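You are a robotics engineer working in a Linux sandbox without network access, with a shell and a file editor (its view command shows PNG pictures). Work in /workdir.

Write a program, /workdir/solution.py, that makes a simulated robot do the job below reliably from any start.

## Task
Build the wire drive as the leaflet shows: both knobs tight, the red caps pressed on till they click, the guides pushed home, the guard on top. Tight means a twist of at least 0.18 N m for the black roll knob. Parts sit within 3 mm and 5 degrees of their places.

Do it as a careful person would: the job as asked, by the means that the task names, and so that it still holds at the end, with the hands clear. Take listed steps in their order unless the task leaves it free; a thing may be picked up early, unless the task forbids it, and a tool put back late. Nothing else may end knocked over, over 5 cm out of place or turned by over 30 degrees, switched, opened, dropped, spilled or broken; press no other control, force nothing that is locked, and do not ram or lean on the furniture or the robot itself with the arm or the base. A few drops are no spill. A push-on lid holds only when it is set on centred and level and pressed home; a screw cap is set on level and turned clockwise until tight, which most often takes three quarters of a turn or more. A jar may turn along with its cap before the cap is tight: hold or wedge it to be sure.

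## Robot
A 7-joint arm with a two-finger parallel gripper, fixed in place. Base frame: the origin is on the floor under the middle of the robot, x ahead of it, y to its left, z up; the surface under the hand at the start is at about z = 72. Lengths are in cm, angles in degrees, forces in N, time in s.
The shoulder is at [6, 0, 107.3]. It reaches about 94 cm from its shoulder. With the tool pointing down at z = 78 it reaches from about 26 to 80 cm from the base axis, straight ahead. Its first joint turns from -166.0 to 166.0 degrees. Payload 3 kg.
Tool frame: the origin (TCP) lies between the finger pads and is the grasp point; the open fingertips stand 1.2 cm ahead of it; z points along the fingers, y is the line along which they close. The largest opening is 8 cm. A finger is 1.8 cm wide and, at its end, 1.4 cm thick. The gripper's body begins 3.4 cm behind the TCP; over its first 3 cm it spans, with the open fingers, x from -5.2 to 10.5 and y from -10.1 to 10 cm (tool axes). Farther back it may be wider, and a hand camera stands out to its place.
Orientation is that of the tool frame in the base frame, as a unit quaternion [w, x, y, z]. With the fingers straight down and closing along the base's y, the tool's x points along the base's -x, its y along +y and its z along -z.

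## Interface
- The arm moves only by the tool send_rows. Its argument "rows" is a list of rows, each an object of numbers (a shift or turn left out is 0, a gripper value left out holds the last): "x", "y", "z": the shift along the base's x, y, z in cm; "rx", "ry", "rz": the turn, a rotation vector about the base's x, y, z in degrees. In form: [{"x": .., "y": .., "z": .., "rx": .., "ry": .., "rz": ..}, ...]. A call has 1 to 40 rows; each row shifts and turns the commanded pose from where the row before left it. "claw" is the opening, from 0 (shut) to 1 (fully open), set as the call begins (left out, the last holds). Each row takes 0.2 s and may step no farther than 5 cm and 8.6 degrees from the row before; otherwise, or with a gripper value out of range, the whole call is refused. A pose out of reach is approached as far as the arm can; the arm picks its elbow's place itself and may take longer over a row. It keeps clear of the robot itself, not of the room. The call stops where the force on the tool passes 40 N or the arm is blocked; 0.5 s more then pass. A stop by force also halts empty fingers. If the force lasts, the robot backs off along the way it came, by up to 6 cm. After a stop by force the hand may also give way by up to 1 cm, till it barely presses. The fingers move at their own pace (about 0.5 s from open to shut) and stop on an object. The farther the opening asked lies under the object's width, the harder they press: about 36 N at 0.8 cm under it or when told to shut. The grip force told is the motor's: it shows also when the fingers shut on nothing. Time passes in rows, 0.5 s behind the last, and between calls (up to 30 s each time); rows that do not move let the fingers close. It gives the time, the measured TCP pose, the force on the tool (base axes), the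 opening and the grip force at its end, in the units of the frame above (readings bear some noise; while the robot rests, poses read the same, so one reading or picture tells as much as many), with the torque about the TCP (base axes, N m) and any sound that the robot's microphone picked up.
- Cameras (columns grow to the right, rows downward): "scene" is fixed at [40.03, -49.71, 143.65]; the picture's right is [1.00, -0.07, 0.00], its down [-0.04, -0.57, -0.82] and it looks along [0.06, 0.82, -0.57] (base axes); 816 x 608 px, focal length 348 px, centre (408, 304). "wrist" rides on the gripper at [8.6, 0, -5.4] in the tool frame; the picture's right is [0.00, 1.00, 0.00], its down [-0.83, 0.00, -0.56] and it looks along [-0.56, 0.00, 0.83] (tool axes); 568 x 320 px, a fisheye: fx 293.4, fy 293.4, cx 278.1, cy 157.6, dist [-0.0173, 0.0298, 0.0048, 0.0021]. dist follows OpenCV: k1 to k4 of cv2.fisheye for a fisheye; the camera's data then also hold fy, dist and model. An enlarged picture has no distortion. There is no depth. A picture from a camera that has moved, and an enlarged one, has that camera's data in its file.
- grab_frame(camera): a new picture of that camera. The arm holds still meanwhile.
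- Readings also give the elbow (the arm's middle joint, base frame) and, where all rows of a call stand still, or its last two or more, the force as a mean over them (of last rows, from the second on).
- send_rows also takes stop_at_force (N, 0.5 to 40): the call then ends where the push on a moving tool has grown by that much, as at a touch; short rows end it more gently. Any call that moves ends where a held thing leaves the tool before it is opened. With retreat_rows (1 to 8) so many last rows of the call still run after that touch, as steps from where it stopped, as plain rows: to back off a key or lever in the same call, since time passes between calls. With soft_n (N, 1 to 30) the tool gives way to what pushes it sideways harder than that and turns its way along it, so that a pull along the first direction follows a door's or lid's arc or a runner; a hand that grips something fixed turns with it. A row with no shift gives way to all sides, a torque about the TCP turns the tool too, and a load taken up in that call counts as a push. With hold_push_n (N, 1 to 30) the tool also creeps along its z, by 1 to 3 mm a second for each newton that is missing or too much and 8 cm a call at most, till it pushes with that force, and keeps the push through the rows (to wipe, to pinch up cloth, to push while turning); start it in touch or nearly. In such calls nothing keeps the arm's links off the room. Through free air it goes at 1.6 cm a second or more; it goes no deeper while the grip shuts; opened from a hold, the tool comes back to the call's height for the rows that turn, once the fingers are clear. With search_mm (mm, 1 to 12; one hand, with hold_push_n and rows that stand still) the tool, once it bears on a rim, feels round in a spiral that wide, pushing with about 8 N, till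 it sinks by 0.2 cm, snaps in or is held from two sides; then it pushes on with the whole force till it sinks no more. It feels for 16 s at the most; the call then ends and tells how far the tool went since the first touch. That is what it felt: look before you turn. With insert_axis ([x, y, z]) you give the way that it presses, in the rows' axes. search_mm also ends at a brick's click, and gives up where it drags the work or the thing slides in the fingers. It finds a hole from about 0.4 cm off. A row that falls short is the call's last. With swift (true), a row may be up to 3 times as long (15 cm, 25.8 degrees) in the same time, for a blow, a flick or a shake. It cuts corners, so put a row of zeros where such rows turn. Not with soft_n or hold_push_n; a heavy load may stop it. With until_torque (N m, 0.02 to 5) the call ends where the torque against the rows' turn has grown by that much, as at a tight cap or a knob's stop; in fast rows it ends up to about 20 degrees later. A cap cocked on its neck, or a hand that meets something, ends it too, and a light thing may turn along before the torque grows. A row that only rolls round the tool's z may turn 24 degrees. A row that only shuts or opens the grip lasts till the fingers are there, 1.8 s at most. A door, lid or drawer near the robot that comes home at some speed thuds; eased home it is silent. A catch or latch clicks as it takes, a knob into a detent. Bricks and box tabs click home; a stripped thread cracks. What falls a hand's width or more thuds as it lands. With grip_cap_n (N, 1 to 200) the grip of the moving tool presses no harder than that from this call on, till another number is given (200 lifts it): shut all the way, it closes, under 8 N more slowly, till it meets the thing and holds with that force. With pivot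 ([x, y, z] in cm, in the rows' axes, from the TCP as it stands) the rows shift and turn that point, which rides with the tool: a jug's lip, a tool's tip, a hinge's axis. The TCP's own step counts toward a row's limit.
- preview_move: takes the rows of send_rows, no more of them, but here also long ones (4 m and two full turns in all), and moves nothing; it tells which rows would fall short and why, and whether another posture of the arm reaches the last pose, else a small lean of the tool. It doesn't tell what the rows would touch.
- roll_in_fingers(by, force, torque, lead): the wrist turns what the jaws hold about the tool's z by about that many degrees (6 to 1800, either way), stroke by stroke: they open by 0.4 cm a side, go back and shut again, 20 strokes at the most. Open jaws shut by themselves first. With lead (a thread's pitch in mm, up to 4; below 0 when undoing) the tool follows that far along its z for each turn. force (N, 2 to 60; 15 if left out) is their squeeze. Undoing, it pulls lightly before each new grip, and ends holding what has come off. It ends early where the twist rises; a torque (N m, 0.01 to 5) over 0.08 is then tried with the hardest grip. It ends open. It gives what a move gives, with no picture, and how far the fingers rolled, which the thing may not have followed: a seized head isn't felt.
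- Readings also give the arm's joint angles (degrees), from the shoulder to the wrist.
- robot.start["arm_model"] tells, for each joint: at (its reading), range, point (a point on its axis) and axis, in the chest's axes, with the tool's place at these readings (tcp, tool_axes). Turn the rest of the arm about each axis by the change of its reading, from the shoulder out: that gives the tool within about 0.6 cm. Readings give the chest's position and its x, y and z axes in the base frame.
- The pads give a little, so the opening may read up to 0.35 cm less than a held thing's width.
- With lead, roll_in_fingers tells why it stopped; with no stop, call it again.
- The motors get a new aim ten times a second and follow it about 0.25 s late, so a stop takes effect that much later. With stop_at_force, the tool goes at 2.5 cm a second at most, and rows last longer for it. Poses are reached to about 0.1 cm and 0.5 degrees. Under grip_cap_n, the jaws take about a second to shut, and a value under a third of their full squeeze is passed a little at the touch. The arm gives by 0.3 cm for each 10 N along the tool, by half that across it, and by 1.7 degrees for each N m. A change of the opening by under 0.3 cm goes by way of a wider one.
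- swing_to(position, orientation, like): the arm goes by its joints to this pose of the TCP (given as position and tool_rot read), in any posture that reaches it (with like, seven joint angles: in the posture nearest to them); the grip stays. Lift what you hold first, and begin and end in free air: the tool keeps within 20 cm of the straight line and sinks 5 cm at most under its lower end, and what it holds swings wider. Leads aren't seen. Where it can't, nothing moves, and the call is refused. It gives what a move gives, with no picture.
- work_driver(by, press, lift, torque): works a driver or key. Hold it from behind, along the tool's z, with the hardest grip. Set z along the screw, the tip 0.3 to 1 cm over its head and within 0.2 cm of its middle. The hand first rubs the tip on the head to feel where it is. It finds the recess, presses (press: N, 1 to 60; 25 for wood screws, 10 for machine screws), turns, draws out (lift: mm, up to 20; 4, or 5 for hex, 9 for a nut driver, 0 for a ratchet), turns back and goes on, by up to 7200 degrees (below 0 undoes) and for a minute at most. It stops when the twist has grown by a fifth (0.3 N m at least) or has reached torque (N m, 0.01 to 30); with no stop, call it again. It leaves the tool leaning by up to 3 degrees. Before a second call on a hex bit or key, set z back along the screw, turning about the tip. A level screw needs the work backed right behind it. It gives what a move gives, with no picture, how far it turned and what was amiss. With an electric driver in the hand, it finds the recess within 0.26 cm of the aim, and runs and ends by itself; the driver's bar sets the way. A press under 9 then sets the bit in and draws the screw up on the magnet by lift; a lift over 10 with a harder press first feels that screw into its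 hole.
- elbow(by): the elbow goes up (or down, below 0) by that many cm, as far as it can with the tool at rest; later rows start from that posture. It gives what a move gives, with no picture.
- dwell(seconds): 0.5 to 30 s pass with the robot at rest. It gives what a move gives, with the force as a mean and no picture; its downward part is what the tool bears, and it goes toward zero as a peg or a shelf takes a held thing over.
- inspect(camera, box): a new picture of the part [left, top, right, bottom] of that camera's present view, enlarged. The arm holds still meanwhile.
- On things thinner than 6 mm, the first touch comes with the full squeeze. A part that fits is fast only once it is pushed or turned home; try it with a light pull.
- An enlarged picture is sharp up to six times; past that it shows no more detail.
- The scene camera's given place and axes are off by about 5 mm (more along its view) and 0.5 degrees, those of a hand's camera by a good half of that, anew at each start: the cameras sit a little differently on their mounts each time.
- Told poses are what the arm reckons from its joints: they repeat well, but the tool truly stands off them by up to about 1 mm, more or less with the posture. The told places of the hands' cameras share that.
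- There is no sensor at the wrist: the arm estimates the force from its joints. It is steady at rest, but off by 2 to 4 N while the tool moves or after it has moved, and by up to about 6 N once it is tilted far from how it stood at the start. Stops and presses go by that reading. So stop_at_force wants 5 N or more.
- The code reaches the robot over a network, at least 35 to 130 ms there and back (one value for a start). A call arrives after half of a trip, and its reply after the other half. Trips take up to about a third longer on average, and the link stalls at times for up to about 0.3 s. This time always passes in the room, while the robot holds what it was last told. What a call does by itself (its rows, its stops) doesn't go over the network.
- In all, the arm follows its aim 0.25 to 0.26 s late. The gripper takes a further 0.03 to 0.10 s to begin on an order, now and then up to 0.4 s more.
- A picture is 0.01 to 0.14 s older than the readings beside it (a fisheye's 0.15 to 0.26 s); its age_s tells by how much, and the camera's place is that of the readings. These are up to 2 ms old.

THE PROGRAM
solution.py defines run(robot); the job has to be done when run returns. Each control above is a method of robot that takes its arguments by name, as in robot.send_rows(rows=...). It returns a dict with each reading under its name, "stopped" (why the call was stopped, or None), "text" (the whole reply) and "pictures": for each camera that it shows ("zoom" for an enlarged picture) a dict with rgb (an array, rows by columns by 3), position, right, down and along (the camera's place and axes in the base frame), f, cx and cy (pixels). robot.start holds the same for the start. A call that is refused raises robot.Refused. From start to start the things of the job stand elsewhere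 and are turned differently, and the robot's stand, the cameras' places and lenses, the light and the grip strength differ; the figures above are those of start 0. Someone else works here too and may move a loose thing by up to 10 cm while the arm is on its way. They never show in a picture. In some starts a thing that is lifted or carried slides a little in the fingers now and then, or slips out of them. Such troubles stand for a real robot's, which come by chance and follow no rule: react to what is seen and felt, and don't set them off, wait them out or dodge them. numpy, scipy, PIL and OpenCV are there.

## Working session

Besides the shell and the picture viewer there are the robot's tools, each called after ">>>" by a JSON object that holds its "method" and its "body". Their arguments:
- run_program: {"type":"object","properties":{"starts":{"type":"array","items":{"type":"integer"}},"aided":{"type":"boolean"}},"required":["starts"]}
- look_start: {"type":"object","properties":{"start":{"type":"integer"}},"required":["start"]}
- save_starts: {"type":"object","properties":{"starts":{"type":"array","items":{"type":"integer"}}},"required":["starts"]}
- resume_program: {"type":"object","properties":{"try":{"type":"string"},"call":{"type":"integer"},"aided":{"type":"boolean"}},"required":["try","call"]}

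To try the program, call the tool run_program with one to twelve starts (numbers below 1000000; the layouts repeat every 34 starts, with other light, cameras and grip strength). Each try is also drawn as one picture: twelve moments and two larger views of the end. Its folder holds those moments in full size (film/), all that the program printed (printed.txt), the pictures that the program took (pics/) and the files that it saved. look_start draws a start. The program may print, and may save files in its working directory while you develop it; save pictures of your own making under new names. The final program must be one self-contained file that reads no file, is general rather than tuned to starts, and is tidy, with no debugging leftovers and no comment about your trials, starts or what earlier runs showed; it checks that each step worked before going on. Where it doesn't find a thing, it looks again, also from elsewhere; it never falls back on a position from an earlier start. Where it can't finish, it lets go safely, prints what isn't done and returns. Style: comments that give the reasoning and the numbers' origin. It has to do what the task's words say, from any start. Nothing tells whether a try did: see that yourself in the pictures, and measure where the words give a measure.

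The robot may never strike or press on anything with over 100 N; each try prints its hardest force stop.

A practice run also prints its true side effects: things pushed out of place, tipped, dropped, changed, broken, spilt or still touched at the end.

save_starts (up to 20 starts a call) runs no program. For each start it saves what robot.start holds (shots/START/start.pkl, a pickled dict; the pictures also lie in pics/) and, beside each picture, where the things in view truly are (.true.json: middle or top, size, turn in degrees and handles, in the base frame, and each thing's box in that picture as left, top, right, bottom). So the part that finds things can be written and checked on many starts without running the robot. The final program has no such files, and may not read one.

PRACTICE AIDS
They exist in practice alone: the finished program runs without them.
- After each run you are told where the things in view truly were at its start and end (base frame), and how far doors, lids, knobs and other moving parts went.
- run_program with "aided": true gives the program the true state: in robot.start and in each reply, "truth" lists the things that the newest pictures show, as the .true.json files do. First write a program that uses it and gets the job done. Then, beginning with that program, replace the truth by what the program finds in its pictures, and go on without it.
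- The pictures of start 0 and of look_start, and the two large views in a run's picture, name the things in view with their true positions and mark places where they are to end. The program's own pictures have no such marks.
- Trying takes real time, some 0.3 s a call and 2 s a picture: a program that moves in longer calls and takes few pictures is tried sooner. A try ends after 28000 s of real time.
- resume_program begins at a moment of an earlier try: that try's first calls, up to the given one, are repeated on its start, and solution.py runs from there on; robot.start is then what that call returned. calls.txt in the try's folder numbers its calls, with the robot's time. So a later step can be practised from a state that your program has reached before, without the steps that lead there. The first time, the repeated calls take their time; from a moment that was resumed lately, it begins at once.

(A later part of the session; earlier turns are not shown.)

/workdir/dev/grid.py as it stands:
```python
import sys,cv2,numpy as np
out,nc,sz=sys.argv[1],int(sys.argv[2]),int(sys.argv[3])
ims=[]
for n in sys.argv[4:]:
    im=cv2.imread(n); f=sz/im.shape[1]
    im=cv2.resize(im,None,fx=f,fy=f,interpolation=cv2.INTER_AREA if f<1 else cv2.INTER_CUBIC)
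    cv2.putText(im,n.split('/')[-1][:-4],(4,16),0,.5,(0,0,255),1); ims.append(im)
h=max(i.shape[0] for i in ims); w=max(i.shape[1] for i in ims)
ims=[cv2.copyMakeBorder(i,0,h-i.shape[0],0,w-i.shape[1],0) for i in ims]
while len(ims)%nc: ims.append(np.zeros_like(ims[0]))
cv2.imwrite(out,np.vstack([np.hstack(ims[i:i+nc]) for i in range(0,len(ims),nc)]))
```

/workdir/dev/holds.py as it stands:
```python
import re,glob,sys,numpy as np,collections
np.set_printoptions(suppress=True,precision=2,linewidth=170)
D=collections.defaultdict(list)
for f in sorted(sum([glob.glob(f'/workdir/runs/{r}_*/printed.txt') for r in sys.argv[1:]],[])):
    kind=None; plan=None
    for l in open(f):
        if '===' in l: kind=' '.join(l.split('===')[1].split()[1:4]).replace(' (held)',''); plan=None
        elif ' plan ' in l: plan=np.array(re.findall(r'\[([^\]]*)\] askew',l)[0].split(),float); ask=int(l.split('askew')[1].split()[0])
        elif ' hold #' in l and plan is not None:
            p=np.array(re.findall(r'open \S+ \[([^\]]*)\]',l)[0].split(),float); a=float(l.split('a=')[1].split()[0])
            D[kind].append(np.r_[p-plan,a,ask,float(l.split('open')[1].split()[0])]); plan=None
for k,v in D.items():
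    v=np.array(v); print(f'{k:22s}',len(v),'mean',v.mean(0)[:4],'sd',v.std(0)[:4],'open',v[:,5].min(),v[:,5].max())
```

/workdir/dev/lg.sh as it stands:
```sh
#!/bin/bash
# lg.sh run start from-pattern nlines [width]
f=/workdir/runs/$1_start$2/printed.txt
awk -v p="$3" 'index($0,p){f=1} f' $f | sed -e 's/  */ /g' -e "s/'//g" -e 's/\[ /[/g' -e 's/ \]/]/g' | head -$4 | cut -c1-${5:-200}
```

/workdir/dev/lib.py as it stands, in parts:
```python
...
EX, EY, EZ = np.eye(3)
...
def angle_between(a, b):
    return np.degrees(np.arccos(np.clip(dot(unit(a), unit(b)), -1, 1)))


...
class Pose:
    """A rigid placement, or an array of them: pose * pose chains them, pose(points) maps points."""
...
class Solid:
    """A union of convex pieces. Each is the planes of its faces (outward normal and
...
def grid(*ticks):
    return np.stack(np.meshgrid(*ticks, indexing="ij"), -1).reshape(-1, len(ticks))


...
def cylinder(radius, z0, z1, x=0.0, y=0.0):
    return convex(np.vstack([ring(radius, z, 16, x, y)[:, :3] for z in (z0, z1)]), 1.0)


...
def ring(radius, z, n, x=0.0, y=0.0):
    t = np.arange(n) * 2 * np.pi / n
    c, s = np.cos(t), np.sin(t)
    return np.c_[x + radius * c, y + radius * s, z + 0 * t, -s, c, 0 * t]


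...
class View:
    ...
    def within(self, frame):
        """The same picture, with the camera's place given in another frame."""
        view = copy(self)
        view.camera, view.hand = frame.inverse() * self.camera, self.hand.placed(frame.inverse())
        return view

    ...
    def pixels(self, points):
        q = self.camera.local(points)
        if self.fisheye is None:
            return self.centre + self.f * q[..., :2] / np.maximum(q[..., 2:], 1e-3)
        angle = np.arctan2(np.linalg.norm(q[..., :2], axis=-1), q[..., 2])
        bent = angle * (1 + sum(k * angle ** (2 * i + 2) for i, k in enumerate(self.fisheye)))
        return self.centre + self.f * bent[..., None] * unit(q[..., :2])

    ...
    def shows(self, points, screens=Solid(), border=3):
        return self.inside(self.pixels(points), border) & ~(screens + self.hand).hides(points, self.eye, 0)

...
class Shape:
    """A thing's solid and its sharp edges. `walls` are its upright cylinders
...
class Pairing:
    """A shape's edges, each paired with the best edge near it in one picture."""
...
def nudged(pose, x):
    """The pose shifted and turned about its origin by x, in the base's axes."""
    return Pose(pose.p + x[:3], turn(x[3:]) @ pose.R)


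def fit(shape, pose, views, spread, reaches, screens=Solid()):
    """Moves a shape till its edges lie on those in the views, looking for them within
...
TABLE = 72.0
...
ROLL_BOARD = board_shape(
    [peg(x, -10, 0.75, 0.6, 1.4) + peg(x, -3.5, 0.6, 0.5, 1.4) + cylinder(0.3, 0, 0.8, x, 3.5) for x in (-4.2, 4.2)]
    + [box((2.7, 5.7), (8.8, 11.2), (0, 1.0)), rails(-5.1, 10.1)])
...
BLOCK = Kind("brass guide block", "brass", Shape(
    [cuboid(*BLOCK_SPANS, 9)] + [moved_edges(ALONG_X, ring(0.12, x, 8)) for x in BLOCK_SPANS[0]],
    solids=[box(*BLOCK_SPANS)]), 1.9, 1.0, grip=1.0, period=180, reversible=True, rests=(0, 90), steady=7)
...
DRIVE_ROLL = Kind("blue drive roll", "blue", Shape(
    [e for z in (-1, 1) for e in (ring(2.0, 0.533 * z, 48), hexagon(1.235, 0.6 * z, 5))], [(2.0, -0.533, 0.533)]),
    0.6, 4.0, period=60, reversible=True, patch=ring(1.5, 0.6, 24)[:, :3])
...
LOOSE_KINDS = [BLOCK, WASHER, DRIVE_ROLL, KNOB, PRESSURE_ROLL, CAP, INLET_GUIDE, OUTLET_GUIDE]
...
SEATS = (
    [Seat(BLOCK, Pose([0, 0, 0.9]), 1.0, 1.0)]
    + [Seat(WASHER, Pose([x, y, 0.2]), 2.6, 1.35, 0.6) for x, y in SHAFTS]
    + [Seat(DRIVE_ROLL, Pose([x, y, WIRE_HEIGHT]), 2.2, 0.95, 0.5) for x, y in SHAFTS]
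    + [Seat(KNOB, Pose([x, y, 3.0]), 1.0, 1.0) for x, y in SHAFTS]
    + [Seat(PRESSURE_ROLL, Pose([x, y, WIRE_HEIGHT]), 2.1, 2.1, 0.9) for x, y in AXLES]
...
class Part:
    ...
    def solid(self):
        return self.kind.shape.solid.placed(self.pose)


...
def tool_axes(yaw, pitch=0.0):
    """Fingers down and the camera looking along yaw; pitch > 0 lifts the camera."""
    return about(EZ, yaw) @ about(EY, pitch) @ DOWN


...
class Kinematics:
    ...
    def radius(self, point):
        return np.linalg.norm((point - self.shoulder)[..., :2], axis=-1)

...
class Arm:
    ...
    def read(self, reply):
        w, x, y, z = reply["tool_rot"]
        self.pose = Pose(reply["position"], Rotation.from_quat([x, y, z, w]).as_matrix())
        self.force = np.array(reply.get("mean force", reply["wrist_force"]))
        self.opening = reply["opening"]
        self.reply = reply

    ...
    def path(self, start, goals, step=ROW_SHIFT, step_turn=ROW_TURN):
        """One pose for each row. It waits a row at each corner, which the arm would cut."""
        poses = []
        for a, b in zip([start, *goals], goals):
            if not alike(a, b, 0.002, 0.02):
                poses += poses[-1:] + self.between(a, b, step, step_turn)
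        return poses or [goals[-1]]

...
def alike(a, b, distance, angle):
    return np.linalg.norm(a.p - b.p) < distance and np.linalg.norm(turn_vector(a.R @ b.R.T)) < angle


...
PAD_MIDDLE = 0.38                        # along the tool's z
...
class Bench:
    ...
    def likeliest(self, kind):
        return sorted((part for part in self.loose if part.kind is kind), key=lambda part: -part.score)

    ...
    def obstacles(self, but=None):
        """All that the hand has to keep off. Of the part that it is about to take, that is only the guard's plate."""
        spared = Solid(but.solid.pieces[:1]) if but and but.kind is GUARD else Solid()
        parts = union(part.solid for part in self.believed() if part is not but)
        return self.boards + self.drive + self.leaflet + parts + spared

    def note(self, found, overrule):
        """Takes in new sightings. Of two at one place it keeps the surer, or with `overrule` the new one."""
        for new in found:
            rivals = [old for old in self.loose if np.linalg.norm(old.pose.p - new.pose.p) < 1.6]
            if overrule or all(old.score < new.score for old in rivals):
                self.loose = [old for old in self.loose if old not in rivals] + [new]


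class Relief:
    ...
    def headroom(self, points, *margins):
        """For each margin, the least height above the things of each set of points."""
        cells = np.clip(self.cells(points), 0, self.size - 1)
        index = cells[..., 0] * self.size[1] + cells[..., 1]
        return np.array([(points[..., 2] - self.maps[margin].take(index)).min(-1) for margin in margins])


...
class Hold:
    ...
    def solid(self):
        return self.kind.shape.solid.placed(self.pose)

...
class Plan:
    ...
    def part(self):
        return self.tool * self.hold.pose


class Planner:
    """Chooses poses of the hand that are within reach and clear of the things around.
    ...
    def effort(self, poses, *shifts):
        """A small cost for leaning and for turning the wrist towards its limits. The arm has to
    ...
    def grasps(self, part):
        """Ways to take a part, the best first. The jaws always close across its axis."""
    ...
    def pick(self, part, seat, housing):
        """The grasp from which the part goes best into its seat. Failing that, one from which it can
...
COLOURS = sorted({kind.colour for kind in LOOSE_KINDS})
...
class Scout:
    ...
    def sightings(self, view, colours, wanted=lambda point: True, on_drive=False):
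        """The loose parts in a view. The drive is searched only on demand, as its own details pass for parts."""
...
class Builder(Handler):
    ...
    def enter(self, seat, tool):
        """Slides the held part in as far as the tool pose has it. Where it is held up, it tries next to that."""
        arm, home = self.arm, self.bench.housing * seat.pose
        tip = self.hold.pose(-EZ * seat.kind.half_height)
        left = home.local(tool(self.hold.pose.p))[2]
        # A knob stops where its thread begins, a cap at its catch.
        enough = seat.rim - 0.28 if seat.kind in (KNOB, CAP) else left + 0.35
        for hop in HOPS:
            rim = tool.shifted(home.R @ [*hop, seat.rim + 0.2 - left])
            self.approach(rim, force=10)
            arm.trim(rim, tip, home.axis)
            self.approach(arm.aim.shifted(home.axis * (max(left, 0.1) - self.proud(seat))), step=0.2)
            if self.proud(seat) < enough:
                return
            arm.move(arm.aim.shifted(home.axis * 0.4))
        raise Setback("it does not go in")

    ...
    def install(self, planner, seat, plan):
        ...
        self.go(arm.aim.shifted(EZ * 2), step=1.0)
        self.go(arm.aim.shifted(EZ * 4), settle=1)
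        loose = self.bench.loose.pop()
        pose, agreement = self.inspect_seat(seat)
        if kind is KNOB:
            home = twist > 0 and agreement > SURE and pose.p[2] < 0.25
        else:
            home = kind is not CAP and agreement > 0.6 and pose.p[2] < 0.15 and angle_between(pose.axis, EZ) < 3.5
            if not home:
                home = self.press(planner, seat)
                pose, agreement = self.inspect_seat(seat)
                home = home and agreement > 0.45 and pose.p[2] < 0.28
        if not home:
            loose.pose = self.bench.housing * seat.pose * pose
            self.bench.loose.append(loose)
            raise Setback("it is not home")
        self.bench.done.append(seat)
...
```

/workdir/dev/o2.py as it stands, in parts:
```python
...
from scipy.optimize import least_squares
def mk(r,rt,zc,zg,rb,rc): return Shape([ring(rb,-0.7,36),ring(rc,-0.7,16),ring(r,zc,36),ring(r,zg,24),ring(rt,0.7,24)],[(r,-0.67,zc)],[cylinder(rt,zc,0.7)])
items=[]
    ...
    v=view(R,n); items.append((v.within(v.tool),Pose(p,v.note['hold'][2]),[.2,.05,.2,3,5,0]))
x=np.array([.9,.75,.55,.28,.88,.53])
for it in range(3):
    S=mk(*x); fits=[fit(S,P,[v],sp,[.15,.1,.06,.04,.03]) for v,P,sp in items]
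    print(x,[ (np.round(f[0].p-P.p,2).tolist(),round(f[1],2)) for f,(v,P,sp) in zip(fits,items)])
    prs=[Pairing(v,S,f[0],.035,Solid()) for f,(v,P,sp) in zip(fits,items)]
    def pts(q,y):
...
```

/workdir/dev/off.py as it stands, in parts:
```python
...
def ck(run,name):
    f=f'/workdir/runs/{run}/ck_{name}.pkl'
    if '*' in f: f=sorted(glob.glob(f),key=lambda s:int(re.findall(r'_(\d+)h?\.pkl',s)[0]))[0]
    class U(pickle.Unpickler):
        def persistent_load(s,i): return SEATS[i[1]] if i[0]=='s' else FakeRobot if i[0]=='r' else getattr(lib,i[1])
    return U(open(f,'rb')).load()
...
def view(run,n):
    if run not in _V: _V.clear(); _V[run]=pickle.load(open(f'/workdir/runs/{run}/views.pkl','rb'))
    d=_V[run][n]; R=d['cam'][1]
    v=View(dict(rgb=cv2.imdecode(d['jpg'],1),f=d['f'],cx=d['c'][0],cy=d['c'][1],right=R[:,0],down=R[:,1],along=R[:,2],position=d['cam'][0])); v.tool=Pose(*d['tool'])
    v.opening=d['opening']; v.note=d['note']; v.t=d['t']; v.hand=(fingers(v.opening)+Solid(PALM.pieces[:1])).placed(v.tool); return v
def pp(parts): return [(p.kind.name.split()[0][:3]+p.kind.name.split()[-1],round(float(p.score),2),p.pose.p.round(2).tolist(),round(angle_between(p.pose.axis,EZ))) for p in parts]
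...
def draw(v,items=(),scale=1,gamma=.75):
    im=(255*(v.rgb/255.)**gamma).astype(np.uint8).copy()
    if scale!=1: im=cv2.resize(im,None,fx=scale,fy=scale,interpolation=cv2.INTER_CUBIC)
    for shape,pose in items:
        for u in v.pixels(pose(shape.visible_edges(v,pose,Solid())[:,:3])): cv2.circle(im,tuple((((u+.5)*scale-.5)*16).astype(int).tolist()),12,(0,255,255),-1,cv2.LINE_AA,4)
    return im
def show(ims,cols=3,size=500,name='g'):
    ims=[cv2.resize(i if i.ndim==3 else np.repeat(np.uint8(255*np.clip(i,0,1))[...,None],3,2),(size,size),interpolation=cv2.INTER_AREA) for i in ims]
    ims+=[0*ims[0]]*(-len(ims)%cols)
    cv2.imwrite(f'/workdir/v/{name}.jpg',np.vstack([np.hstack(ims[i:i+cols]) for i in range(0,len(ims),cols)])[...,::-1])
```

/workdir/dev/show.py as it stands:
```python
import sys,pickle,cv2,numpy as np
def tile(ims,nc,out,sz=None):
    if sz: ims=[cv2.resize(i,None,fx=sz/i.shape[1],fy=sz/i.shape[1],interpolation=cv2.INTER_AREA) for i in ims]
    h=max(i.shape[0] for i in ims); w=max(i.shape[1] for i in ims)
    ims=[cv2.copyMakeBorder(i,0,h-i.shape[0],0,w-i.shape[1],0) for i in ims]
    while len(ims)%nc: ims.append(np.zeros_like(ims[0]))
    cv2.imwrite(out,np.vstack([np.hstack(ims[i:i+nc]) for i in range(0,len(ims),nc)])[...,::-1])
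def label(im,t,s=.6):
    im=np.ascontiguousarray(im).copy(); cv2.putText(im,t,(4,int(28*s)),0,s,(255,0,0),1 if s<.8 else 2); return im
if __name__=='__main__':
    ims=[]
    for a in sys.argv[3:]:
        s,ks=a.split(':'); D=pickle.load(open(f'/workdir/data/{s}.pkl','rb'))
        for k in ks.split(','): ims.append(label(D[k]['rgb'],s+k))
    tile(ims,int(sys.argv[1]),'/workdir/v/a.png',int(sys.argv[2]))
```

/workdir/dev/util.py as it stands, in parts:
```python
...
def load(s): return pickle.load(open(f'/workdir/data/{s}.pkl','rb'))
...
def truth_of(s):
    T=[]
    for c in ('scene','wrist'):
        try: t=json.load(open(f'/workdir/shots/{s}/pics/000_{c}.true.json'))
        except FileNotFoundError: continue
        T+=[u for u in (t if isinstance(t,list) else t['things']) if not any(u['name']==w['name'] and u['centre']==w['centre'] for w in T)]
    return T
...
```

View /workdir/v/g.jpg

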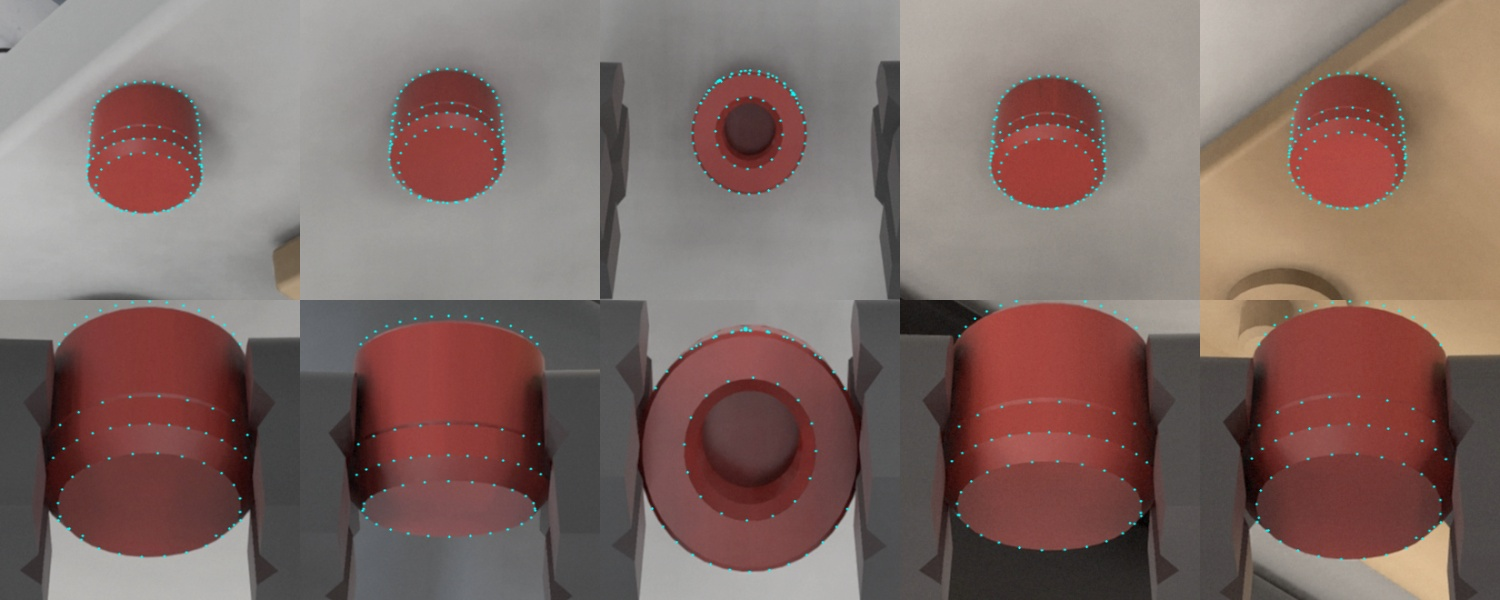

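```bash
cd /workdir; sed -i 's/x=np.array(\[.9,.75,.55,.28,.88,.53\])/x=np.array([.9,.75,.545,.29,.81,.5])/; s/\[(r,-0.67,zc)\],\[cylinder(rt,zc,0.7)\]/[(r,zg,zc),(rb+.02,-.67,zg)],[cylinder(rt,zc,0.7)]/; s/range(3)/range(4)/; s/f\[0\],.035/f[0],.05/' dev/o2.py; python3 dev/o2.py | tail -2
```

```text
[0.9   0.76  0.533 0.266 0.872 0.518] [([0.01, 0.0, -0.0], 0.68), ([-0.01, 0.02, -0.0], 0.68), ([-0.01, -0.01, 0.0], 0.73), ([0.0, 0.01, -0.0], 0.68), ([-0.04, -0.07, -0.0], 0.59), ([-0.16, -0.0, 0.04], 0.66), ([-0.26, -0.01, 0.2], 0.8), ([0.02, 0.0, -0.22], 0.64), ([-0.16, 0.0, 0.03], 0.72), ([-0.1, -0.01, 0.01], 0.71)]
[0.9   0.762 0.532 0.266 0.877 0.521]
```

View /workdir/v/g.jpg

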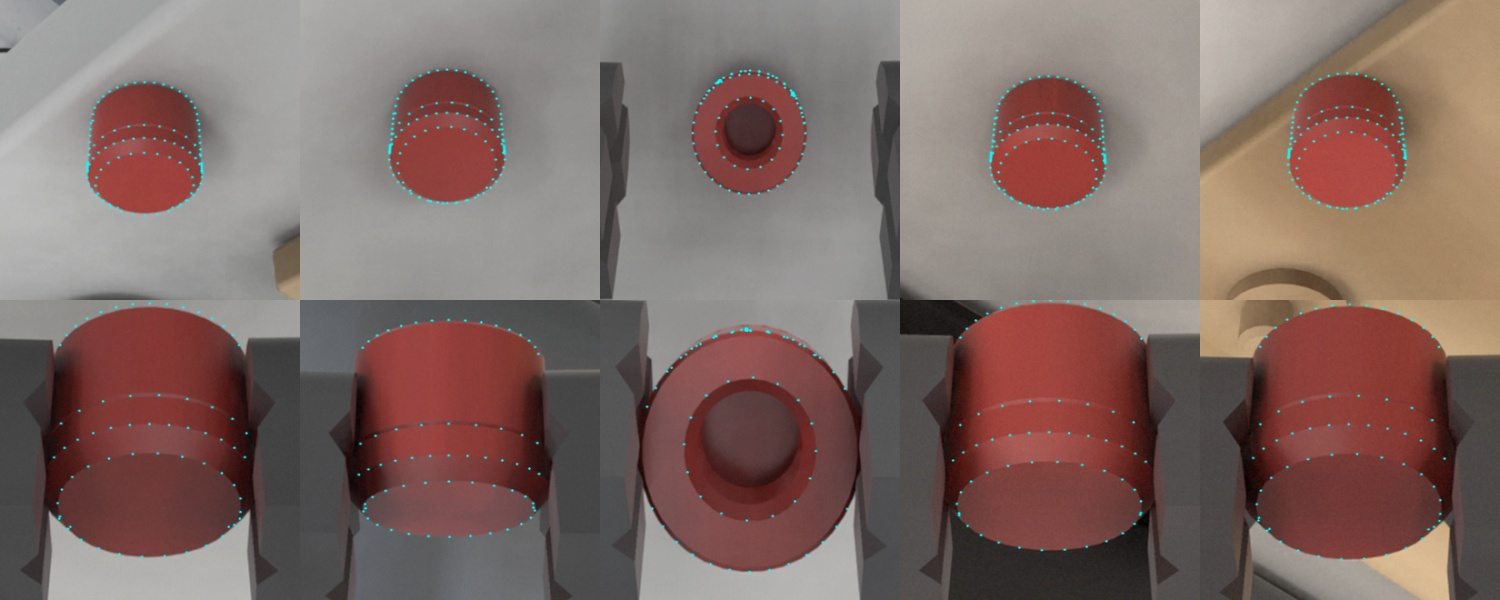

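```bash
cd /workdir; python3 - <<'E'
import sys; sys.path.insert(0,'dev')
from util import *
for s in (0,2,9):
    print({t['name']:t.get('size') for t in truth_of(s) if any(k in t['name'] for k in ('cap','block','knob','washer','roll','guide'))})
E
cat > dev/o2.py <<'E'
from off import *
from scipy.optimize import least_squares
# rings: (r,z)
def rings(y): return [(y[4],y[6]),(y[5],y[6]),(y[0],y[2]),(y[7],y[3]),(y[1],.7)]
def mk(y): return Shape([ring(r,z,36) for r,z in rings(y)],[(y[0],y[3],y[2])],[cylinder(y[1],y[2],0.7),cylinder(y[4],y[6],y[3])])
items=[]
for R,n,p in (('020_start2',80,[0,0,.73]),('020_start2',81,[0,0,.73]),('020_start2',73,[.129,0,.863]),('020_start2',74,[.129,0,.863]),('020_start2',89,[-.615,0,.892]),('020_start3',75,[.03,0,.729]),('020_start3',76,[.03,0,.729]),('020_start3',82,[0,0,.88]),('020_start3',83,[0,0,.88])):
    v=view(R,n); items.append((v.within(v.tool),Pose(p,v.note['hold'][2]),[.2,.05,.2,3,5,0]))
x=np.array([.9,.75,.545,.29,.86,.51,-.63,.9])
for it in range(4):
    S=mk(x); fits=[fit(S,P,[v],sp,[.15,.1,.06,.04,.03]) for v,P,sp in items]
    print(x,[ (np.round(f[0].p-P.p,2)[[0,2]].tolist(),round(angle_between(f[0].axis,-EZ)),round(f[1],2)) for f,(v,P,sp) in zip(fits,items)])
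    prs=[Pairing(v,S,f[0],.05,Solid()) for f,(v,P,sp) in zip(fits,items)]
    def pts(q,y):
        r=np.hypot(q[:,0],q[:,1]); z=q[:,2]; r2=r.copy(); z2=z.copy()
        for (ra,za),(rb,zb) in zip(rings(x),rings(y)):
            m=(abs(r-ra)<1e-3)&(abs(z-za)<1e-3); r2[m]=rb; z2[m]=zb
        return np.c_[q[:,:2]*(r2/r)[:,None],z2]
    def res(u):
        y=u[:8]; out=[[(y[0]-.9)*3000,(y[7]-.9)*3000]]
        for i,(pr,f,(v,P,sp)) in enumerate(zip(prs,fits,items)):
            d=u[8+6*i:14+6*i]; Q=nudged(f[0],d)
            out.append(((v.pixels(Q(pts(pr.points,y)))-pr.found)*pr.normal).sum(1)*pr.weight)
            out.append((Q.p-P.p)/.1); out.append(d[3:]/np.maximum(sp[3:],1e-2))
        return np.concatenate(out)
    x=least_squares(res,np.r_[x,np.zeros(6*len(items))],loss='soft_l1').x[:8]
print(x)
show([draw(v,[(S,f[0])])[90:450,110:470] for f,(v,P,sp) in zip(fits,items)],5,300)
E
python3 dev/o2.py
```

```text
{'brass thrust washer': [2.8, 2.8, 0.4], 'blue drive roll': [4.0, 3.9, 1.2], 'black pressure roll': [4.0, 4.0, 1.2], 'white inlet guide': [1.5, 1.5, 4.3], 'brass outlet guide': [1.5, 1.5, 4.3], 'brass guide block': [1.6, 1.0, 3.8], 'black roll knob': [2.6, 2.6, 2.8], 'red axle cap': [1.8, 1.8, 1.4]}
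{'brass thrust washer': [2.8, 2.8, 0.4], 'blue drive roll': [4.0, 3.9, 1.2], 'black pressure roll': [4.0, 4.0, 1.2], 'white inlet guide': [1.5, 1.5, 4.3], 'brass outlet guide': [1.5, 1.5, 4.3], 'brass guide block': [1.6, 1.0, 3.8], 'black roll knob': [2.6, 2.6, 2.8], 'red axle cap': [1.8, 1.8, 1.4], 'roll board': [17.0, 27.0, 2.6]}
{'brass thrust washer': [2.8, 2.8, 0.4], 'blue drive roll': [4.0, 3.9, 1.2], 'black pressure roll': [4.0, 4.0, 1.2], 'white inlet guide': [1.5, 1.5, 4.3], 'brass outlet guide': [1.5, 1.5, 4.3], 'brass guide block': [1.6, 1.0, 3.8], 'black roll knob': [2.6, 2.6, 2.8], 'red axle cap': [1.8, 1.8, 1.4], 'roll board': [17.0, 27.0, 2.6]}
[ 0.9    0.75   0.545  0.29   0.86   0.51  -0.63   0.9  ] [([-0.02, -0.04], 1, 0.84), ([-0.07, -0.01], 1, 0.8), ([-0.02, 0.06], 16, 0.81), ([-0.05, 0.09], 16, 0.78), ([0.15, -0.32], 126, 0.76), ([0.03, -0.08], 5, 0.85), ([-0.02, -0.04], 5, 0.84), ([0.13, -0.12], 1, 0.8), ([0.09, -0.09], 1, 0.76)]
[ 0.9    0.744  0.553  0.301  0.875  0.518 -0.612  0.9  ] [([0.0, -0.06], 0, 0.87), ([-0.06, -0.01], 0, 0.78), ([0.01, 0.03], 15, 0.84), ([-0.03, 0.08], 16, 0.8), ([0.04, -0.25], 127, 0.77), ([0.05, -0.09], 5, 0.87), ([0.0, -0.05], 5, 0.85), ([0.14, -0.13], 0, 0.82), ([0.09, -0.09], 0, 0.77)]
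[ 0.9    0.742  0.556  0.303  0.874  0.517 -0.612  0.9  ] [([0.01, -0.06], 0, 0.86), ([-0.05, -0.02], 0, 0.78), ([0.02, 0.03], 15, 0.84), ([-0.02, 0.07], 16, 0.8), ([0.06, -0.26], 127, 0.77), ([0.06, -0.1], 5, 0.87), ([0.01, -0.05], 5, 0.84), ([0.15, -0.14], 0, 0.81), ([0.09, -0.09], 0, 0.76)]
[ 0.9    0.741  0.557  0.305  0.875  0.517 -0.608  0.9  ] [([0.02, -0.07], 0, 0.84), ([-0.04, -0.03], 0, 0.79), ([0.03, 0.02], 15, 0.84), ([-0.01, 0.06], 16, 0.8), ([0.06, -0.26], 127, 0.77), ([0.07, -0.1], 5, 0.87), ([0.02, -0.05], 5, 0.85), ([0.16, -0.14], 0, 0.81), ([0.1, -0.1], 0, 0.76)]
[ 0.9    0.74   0.559  0.306  0.874  0.517 -0.608  0.9  ]
```

View /workdir/v/g.jpg

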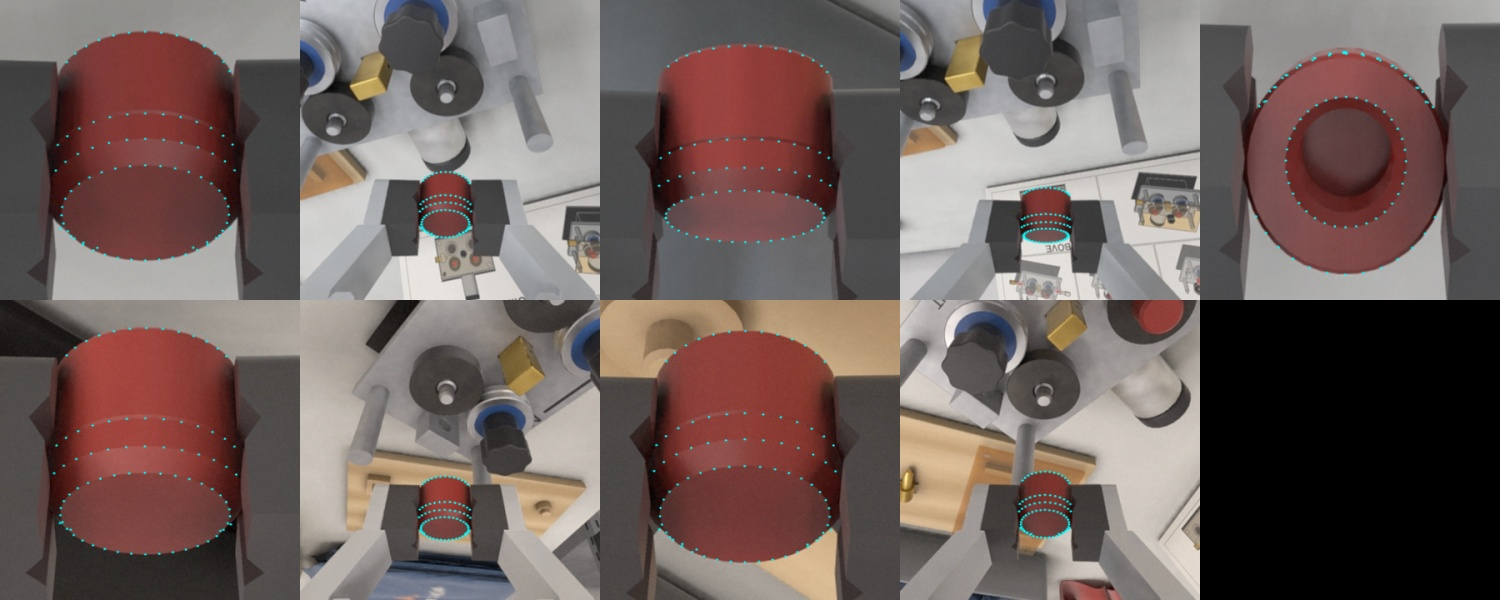

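```bash
cd /workdir; dev/lg.sh 020 9 "  survey" 16 170 | cut -c1-170;  dev/lg.sh 020 9 "=== 4" 3 170; dev/lg.sh 020 12 "  survey" 4 170; dev/lg.sh 020 18 "=== 6" 12 170
```

```text
[13.0] survey 41 s white [184. 173. 162.] [(brablock, 0.75, [49.3, 54.3, 75.1]), (brawasher, 0.73, [41.0, 43.8, 74.2]), (brawasher, 0.66, [46.9, 37.8, 74.2]), (bluroll, 0
[46.4] found #7 0.6s [(brablock, 0.6, [49.26, 54.59, 74.83], 0)]
[46.4] plan 35.64 [49.266 54.317 76.101] yaw -88 lean 45 [-0.707 0. 1.087] askew 45 0.9s
[52.4] found #8 0.2s [(brablock, 0.7, [49.15, 54.31, 75.09], 0)]
[58.7] hold #9 a=1.00 open 0.96 [-1.674 -0. 1.272] axis [0.802 0.001 -0.597] spin -0.1
[58.7] grip 30.7
[68.9] put down [46.847 43.667 75.071]
[68.9] === 0 brass guide block 
[71.2] found #10 0.6s [(bluroll, 0.81, [52.89, 46.88, 73.74], 0), (brawasher, 0.76, [46.77, 37.87, 74.2], 0), (brablock, 0.68, [46.41, 43.23, 75.08], 0), (brawasher, 0.63
[71.2] plan 0.27 [46.408 43.23 76.463] yaw 44 lean 0 [0. -0. 1.38] askew 0 0.8s
[73.5] found #11 0.6s [(brablock, 0.36, [47.12, 44.06, 73.93], 96)]
[78.3] send_rows n=11 {} -> [46.19 43.12 79.05] err [0.006 0.063 1.174] F [-1.2 -1.8 -1.8] M [0.27, -0.16, -0.05] op 1.89 | [out of reach, approached as far as the arm ca
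[78.3] SETBACK the hand did not get there
brass guide block: the hand did not get there; trying again
[82.1] === 0 brass guide block 
[84.4] found #12 0.6s [(bluroll, 0.78, [52.93, 46.88, 73.74], 0), (brawasher, 0.77, [46.79, 37.86, 74.19], 0), (brablock, 0.73, [46.4, 43.18, 75.09], 0), (brawasher, 0.68
[183.9] === 4 blue drive roll 
[187.5] found #36 1.3s [(bluroll, 0.72, [61.17, 66.07, 72.55], 0)]
[203.2] shape ROLL_BOARD a=0.81 [51.02 47.97 73.194] [-0. -0. -45.2] 0.3 s
[13.0] survey 43 s white [238. 221. 208.] [(brablock, 0.85, [13.3, 52.4, 72.5]), (brawasher, 0.76, [-2.6, 39.3, 74.2]), (brawasher, 0.68, [5.9, 38.8, 74.2]), (bluroll, 0.
[46.0] found #7 1.0s [(brablock, 0.72, [13.57, 52.71, 72.19], 91)]
[61.4] shape ROLL_BOARD a=0.74 [2.021 48.887 73.198] [0. -0. -2.1] 0.3 s
[61.4] shape GUARD_BOARD a=0.74 [47.102 51.321 73.198] [-0. -0. -2.2] 0.2 s
[407.5] === 6 black roll knob 
[411.4] found #47 0.7s []
[413.9] found #48 3.2s [(whiguide, 0.77, [41.27, 51.56, 73.95], 90), (blaknob, 0.49, [53.98, 51.95, 73.87], 155)]
[418.8] found #49 1.2s [(blaknob, 0.48, [53.97, 51.88, 73.85], 155)]
[418.8] plan 92.44 [54.138 51.983 74.084] yaw 33 lean 15 [0.246 0.015 0.175] askew 170 5.8s
[421.9] found #50 0.4s []
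[421.9] SETBACK it is no longer there
black roll knob: it is no longer there; trying again
[426.3] === 6 black roll knob 
[428.0] found #51 1.0s []
[430.8] found #52 3.4s [(whiguide, 0.67, [41.25, 51.59, 73.95], 90), (blaknob, 0.41, [53.67, 51.84, 73.39], 0)]
[435.9] found #53 0.7s []
```

```bash
cd /workdir; python3 dev/grid.py v/g.jpg 4 380 runs/020_start9/m0{09,11,36}.jpg runs/020_start12/m007.jpg runs/020_start18/m0{47,48,49,50}.jpg; grep -m1 "out of reach" runs/020_start9/printed.txt | cut -c150-400; sed -n '/^ *2[0-9]/p' runs/020_start9/calls.txt | head -12 | cut -c1-150
```

```text
oached as far as the arm can: row 8 (row 8: joint 5 at its end (1 is at the shoulder); short']
20 53.5 s send_rows
21 55.7 s send_rows
22 56.7 s send_rows
23 57.7 s send_rows
24 58.7 s send_rows
25 58.8 s inspect
26 63.1 s send_rows
27 63.9 s send_rows
28 65.7 s send_rows
29 66.7 s send_rows
200 340.7 s send_rows
201 340.8 s inspect
```

View /workdir/v/g.jpg

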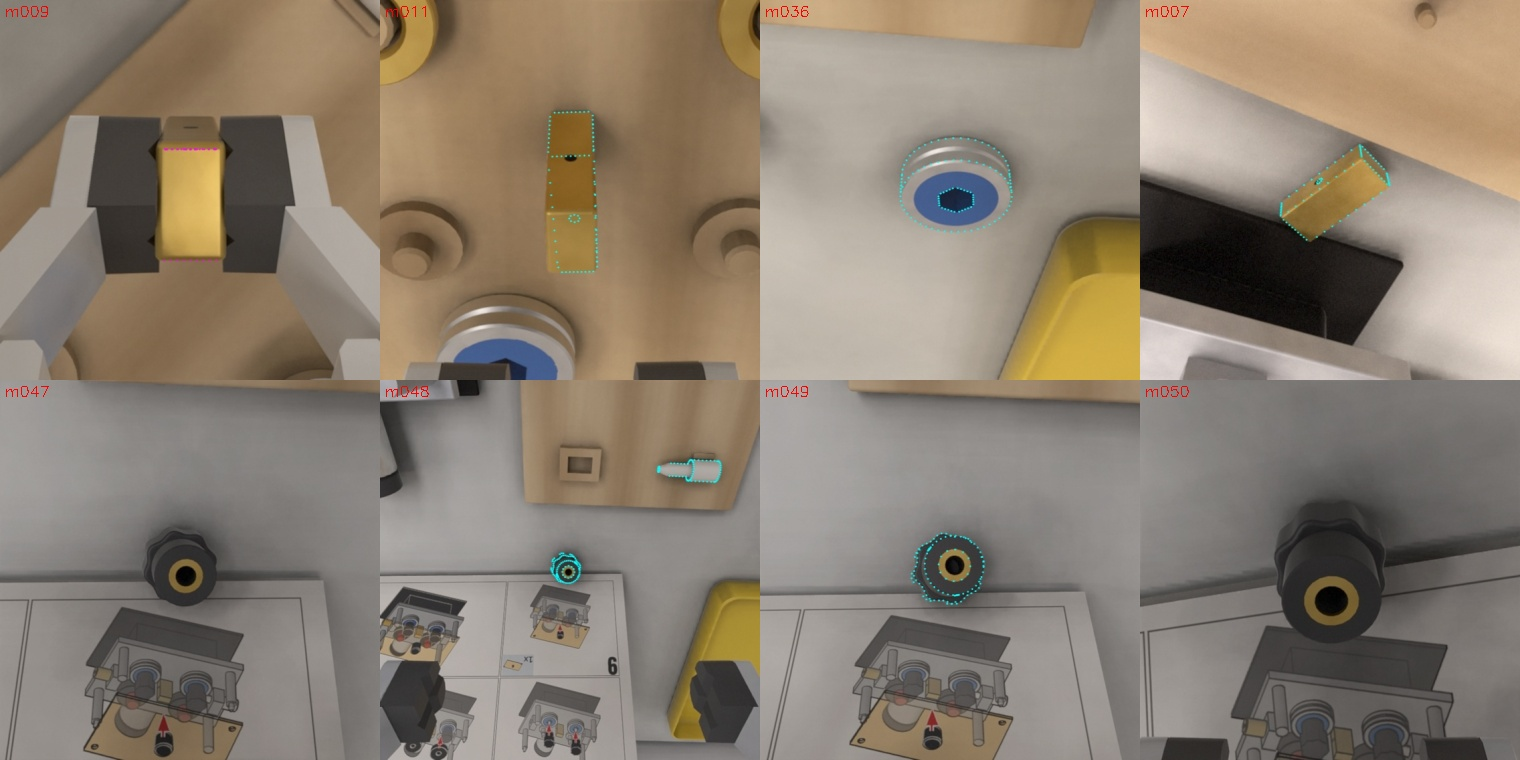

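```bash
cd /workdir; cat >> dev/off.py <<'E'
def relief_image(b,pl,centre,half=25,marks=()):
    g=grid(np.arange(half,-half,-.1),np.arange(half,-half,-.1)); pts=np.c_[g+centre[:2],0*g[:,0]]
    h=-pl.relief.headroom(pts[:,None],0.1)[0].reshape(20*half,-1)-TABLE
    im=cv2.applyColorMap(np.uint8(np.clip(h/12,0,1)**.6*255),cv2.COLORMAP_TURBO)[...,::-1].copy()
    for p in marks:
        for q in np.atleast_2d(p): cv2.circle(im,(int((centre[1]+half-q[1])*10),int((centre[0]+half-q[0])*10)),1,(255,255,255),-1)
    return im
E
cat > dev/o1.py <<'E'
from off import *
ims=[]
for R,c,kind,seat in (('020_start9','4_*',DRIVE_ROLL,4),('020_start12','survey1',BLOCK,0)):
    b=ck(R,c); part=b.bench.likeliest(kind)[0]; print(pp([part]),b.arm.joints.radius(part.pose.p),b.arm.joints.shoulder)
    for cl in (b.bench.clutter,np.zeros((0,3))):
        pl=Planner(b.arm,b.bench.obstacles(part),cl); G=pl.grasps(part); print(len(G),[(round(g.cost,1),round(angle_between(g.tool.axis,-EZ)),round(angle_between(g.hold.pose.axis,-EZ))) for g in G[:5]],pl.pick(part,SEATS[seat],b.bench.housing).cost)
    spin, pitch = grid(np.arange(0, 360, 10), np.arange(-175, 181, 5)).T; Rr=tool_axes(spin,pitch); tools=part.pose*Pose(EZ*kind.grip-PAD_MIDDLE*Rr[...,2],Rr)
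    for sh in ((),(EZ*5,),(EZ*5,EZ*10)):
        e=pl.effort(tools,*sh); print(' reach',np.isfinite(e).sum(),np.unique(angle_between(tools.axis,-EZ)[np.isfinite(e)].round()))
    ims.append(relief_image(b,Planner(b.arm,b.bench.obstacles(part),b.bench.clutter),part.pose.p,marks=[part.solid.wire]))
show(ims,2,600)
E
python3 dev/o1.py
```

```text
[('bluroll', 0.54, [61.12, 65.67, 72.96], 18)] 85.74774270346443 [  5.99    0.001 107.29 ]
2 [(np.float64(5.3), 42, 60), (np.float64(5.8), 42, 60)] 38.86985528536502
2 [(np.float64(5.3), 42, 60), (np.float64(5.8), 42, 60)] 38.86985528536502
 reach 43 [26. 28. 29. 31. 33. 34. 35. 36. 38. 39. 40. 42. 43. 44. 45. 46. 47. 48. 49. 50. 51. 52. 53.]
 reach 43 [26. 28. 29. 31. 33. 34. 35. 36. 38. 39. 40. 42. 43. 44. 45. 46. 47. 48. 49. 50. 51. 52. 53.]
 reach 42 [26. 28. 29. 31. 33. 34. 35. 36. 38. 39. 40. 42. 43. 44. 45. 46. 47. 48. 49. 50. 51. 52. 53.]
[('brablock', 0.85, [13.28, 52.44, 72.49], 90)] 52.94724387855527 [  6.     0.   107.33]
0 [] inf
0 [] inf
 reach 134 [ 0.  5. 10. 11. 14. 15. 18. 20. 21. 22. 25. 27. 28. 30. 31. 32. 35. 36. 40. 41. 44. 45. 46. 48. 50. 51. 53.]
 reach 131 [ 0.  5. 10. 11. 14. 15. 18. 20. 21. 22. 25. 27. 28. 30. 31. 32. 35. 36. 40. 41. 44. 45. 46. 48. 50. 51. 53.]
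 reach 131 [ 0.  5. 10. 11. 14. 15. 18. 20. 21. 22. 25. 27. 28. 30. 31. 32. 35. 36. 40. 41. 44. 45. 46. 48. 50. 51. 53.]
```

View /workdir/v/g.jpg

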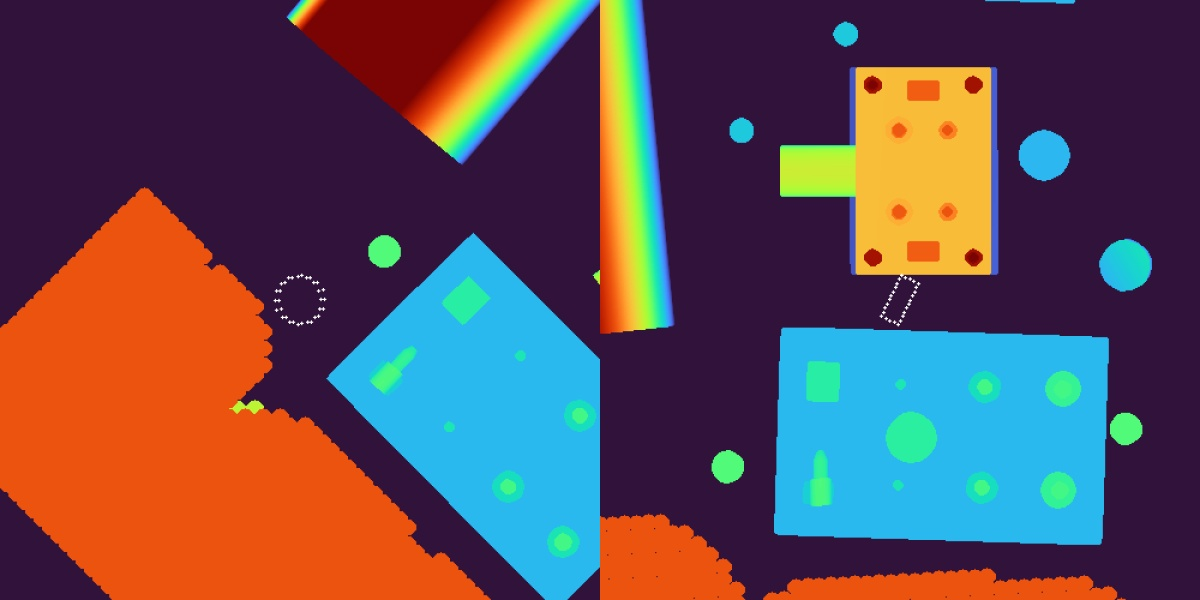

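```bash
cd /workdir
cat > dev/mkreg.py <<'E'
# builds data/reg.pkl: list of (run, n, ckname, present truth parts, moved kinds)
from off import *
import json,os
def truth(s):
    T=[]
    for c in ('scene','wrist'):
        t=json.load(open(f'/workdir/shots/{s%34}/pics/000_{c}.true.json'))
        T+=[u for u in (t if isinstance(t,list) else t['things']) if not any(u['name']==w['name'] and u['centre']==w['centre'] for w in T)]
    return [(t['name'],np.array(t['centre'])) for t in T if t['name'] in [k.name for k in LOOSE_KINDS]]
items=[]
for run in sorted(sum([[os.path.basename(p) for p in glob.glob(f'/workdir/runs/{r}_*')] for r in sys.argv[1:]],[])):
    T=truth(int(run.split('start')[1])); print(run,len(T),end='; '); moved=set(); c='survey1'; seen=[]; surveys=0; kind=None
    L=open(f'/workdir/runs/{run}/printed.txt').read().split('\n'); insurvey=False
    for l in L:
        m=re.match(r'\[ *([\d.]+)\] === (\d+) (.*)',l)
        if m:
            kind=m[3].replace('(held)','').strip(); f=glob.glob(f'/workdir/runs/{run}/ck_{m[2]}_{float(m[1]):.0f}.pkl')
            if f and float(m[1])>0: c=f'{m[2]}_{float(m[1]):.0f}'
        if 'shape ROLL_BOARD' in l: surveys+=1; insurvey=True
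        if '  survey' in l or 'SETBACK' in l: insurvey=False
        if ' plan ' in l: at=np.array(re.findall(r'plan \S+ \[([^\]]*)\]',l)[0].split(),float)
        if '  grip' in l: T=[t for t in T if not (t[0]==kind and np.linalg.norm(t[1]-at)<3.5)]
        if 'put down' in l or 'not home' in l or 'not go in' in l: moved.add(kind)
        m=re.search(r'found #(\d+)',l)
        if m and not (insurvey and surveys>2):
            v=view(run,int(m[1]))
            if not any(alike(v.camera,o,1.5,5) and abs(f_-v.f)<50 for o,f_ in seen):
                seen.append((v.camera,v.f)); items.append((run,int(m[1]),c,list(T),set(moved),insurvey))
pickle.dump(items,open('/workdir/data/reg.pkl','wb')); print(len(items),sum(i[5] for i in items))
E
cat > dev/reg.py <<'E'
from off import *
from multiprocessing import Pool
import collections
cv2.setNumThreads(1)
def one(it):
    run,n,c,T,moved,sv=it; b=ck(run,c); v=view(run,n); t=time.process_time()
    F=b.sightings(v,COLOURS); dt=time.process_time()-t
    scr=b.bench.drive+b.bench.leaflet; out=[]; used=[]
    for name,p in T:
        k=[k for k in LOOSE_KINDS if k.name==name][0]
        near=[f for f in F if f.kind is k and np.linalg.norm((f.pose.p-p)[:2])<1.6]; used+=near
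        if v.shows(p+ring(k.reach,0.6,8)[:,:3],b.bench.drive,8).all():
            f=max(near,key=lambda f:f.score,default=None)
            out.append((name,'miss',0,0) if f is None else (name,'ok' if np.linalg.norm(f.pose.p-p)<(0.7 if sv else .45) else 'off',f.score,np.linalg.norm(f.pose.p-p)))
    out+=[(f.kind.name,'false',f.score,tuple(f.pose.p.round())) for f in F if f not in used and f.kind.name not in moved]
    return it,out,dt
if __name__=='__main__':
    items=pickle.load(open('/workdir/data/reg.pkl','rb')); sv=sys.argv[1]=='s'
    items=[i for i in items if i[5]==sv][::int(sys.argv[2]) if len(sys.argv)>2 else 1]
    res=Pool(2).map(one,items,4); S=collections.defaultdict(lambda:collections.defaultdict(list)); bad=[]
    for it,out,dt in res:
        for name,what,score,e in out:
            S[name][what].append(score)
            if what in('miss','off') or what=='false' and score>.5 or what=='ok' and score<.5: bad.append(f"{it[0][1:3]}_{it[0][9:]}#{it[1]} {name.split()[0][:3]}{name.split()[-1]} {what} {score:.2f}"+(f' e{e:.1f}' if what=='off' else ''))
    for name,d in S.items(): print(f'{name:20s} ok {len(d["ok"]):3d} med {np.median(d["ok"] or [0]):.2f} p10 {np.percentile(d["ok"] or [0],10):.2f} | off {len(d["off"])} miss {len(d["miss"])} | false {len(d["false"])} max {max(d["false"],default=0):.2f}')
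    print(len(items),'views',round(np.mean([r[2] for r in res]),1),'s each'); print('; '.join(bad[:int(sys.argv[3]) if len(sys.argv)>3 else 60]))
E
export OMP_NUM_THREADS=1 OPENBLAS_NUM_THREADS=1; python3 dev/mkreg.py 020; time python3 dev/reg.py c
```

```text
020_start0 13; 020_start12 13; 020_start18 13; 020_start2 13; 020_start3 13; 020_start9 13; 223 72
brass thrust washer  ok  24 med 0.66 p10 0.59 | off 0 miss 1 | false 0 max 0.00
brass guide block    ok  11 med 0.72 p10 0.60 | off 0 miss 2 | false 1 max 0.39
blue drive roll      ok  22 med 0.80 p10 0.67 | off 3 miss 3 | false 4 max 0.91
white inlet guide    ok   9 med 0.70 p10 0.64 | off 0 miss 5 | false 22 max 0.47
black roll knob      ok  20 med 0.73 p10 0.49 | off 1 miss 3 | false 2 max 0.41
red axle cap         ok  19 med 0.71 p10 0.66 | off 0 miss 0 | false 0 max 0.00
black pressure roll  ok  10 med 0.80 p10 0.75 | off 0 miss 2 | false 0 max 0.00
brass outlet guide   ok   3 med 0.68 p10 0.58 | off 0 miss 0 | false 0 max 0.00
151 views 1.0 s each
20_0#7 brablock miss 0.00; 20_0#8 bluroll off 0.66 e0.6; 20_0#48 brablock miss 0.00; 20_0#77 bluroll ok 0.41; 20_0#78 bluroll off 0.53 e0.6; 20_0#78 whiguide miss 0.00; 20_0#112 blaroll miss 0.00; 20_0#113 blaroll miss 0.00; 20_18#29 whiguide miss 0.00; 20_18#47 blaknob miss 0.00; 20_18#48 blaknob ok 0.49; 20_18#49 blaknob ok 0.48; 20_18#50 blaknob miss 0.00; 20_18#58 blaknob miss 0.00; 20_18#83 blaknob off 0.50 e0.6; 20_18#86 blaknob ok 0.41; 20_2#14 brawasher miss 0.00; 20_2#41 whiguide miss 0.00; 20_2#49 whiguide miss 0.00; 20_2#97 whiguide miss 0.00; 20_3#14 bluroll ok 0.50; 20_3#26 bluroll miss 0.00; 20_3#26 bluroll false 0.84; 20_3#28 bluroll miss 0.00; 20_3#28 bluroll false 0.91; 20_3#29 bluroll miss 0.00; 20_3#29 bluroll false 0.88; 20_3#30 bluroll false 0.91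; 20_9#44 bluroll off 0.46 e0.8
real	1m18.624s
user	2m25.815s
sys	0m0.905s
```

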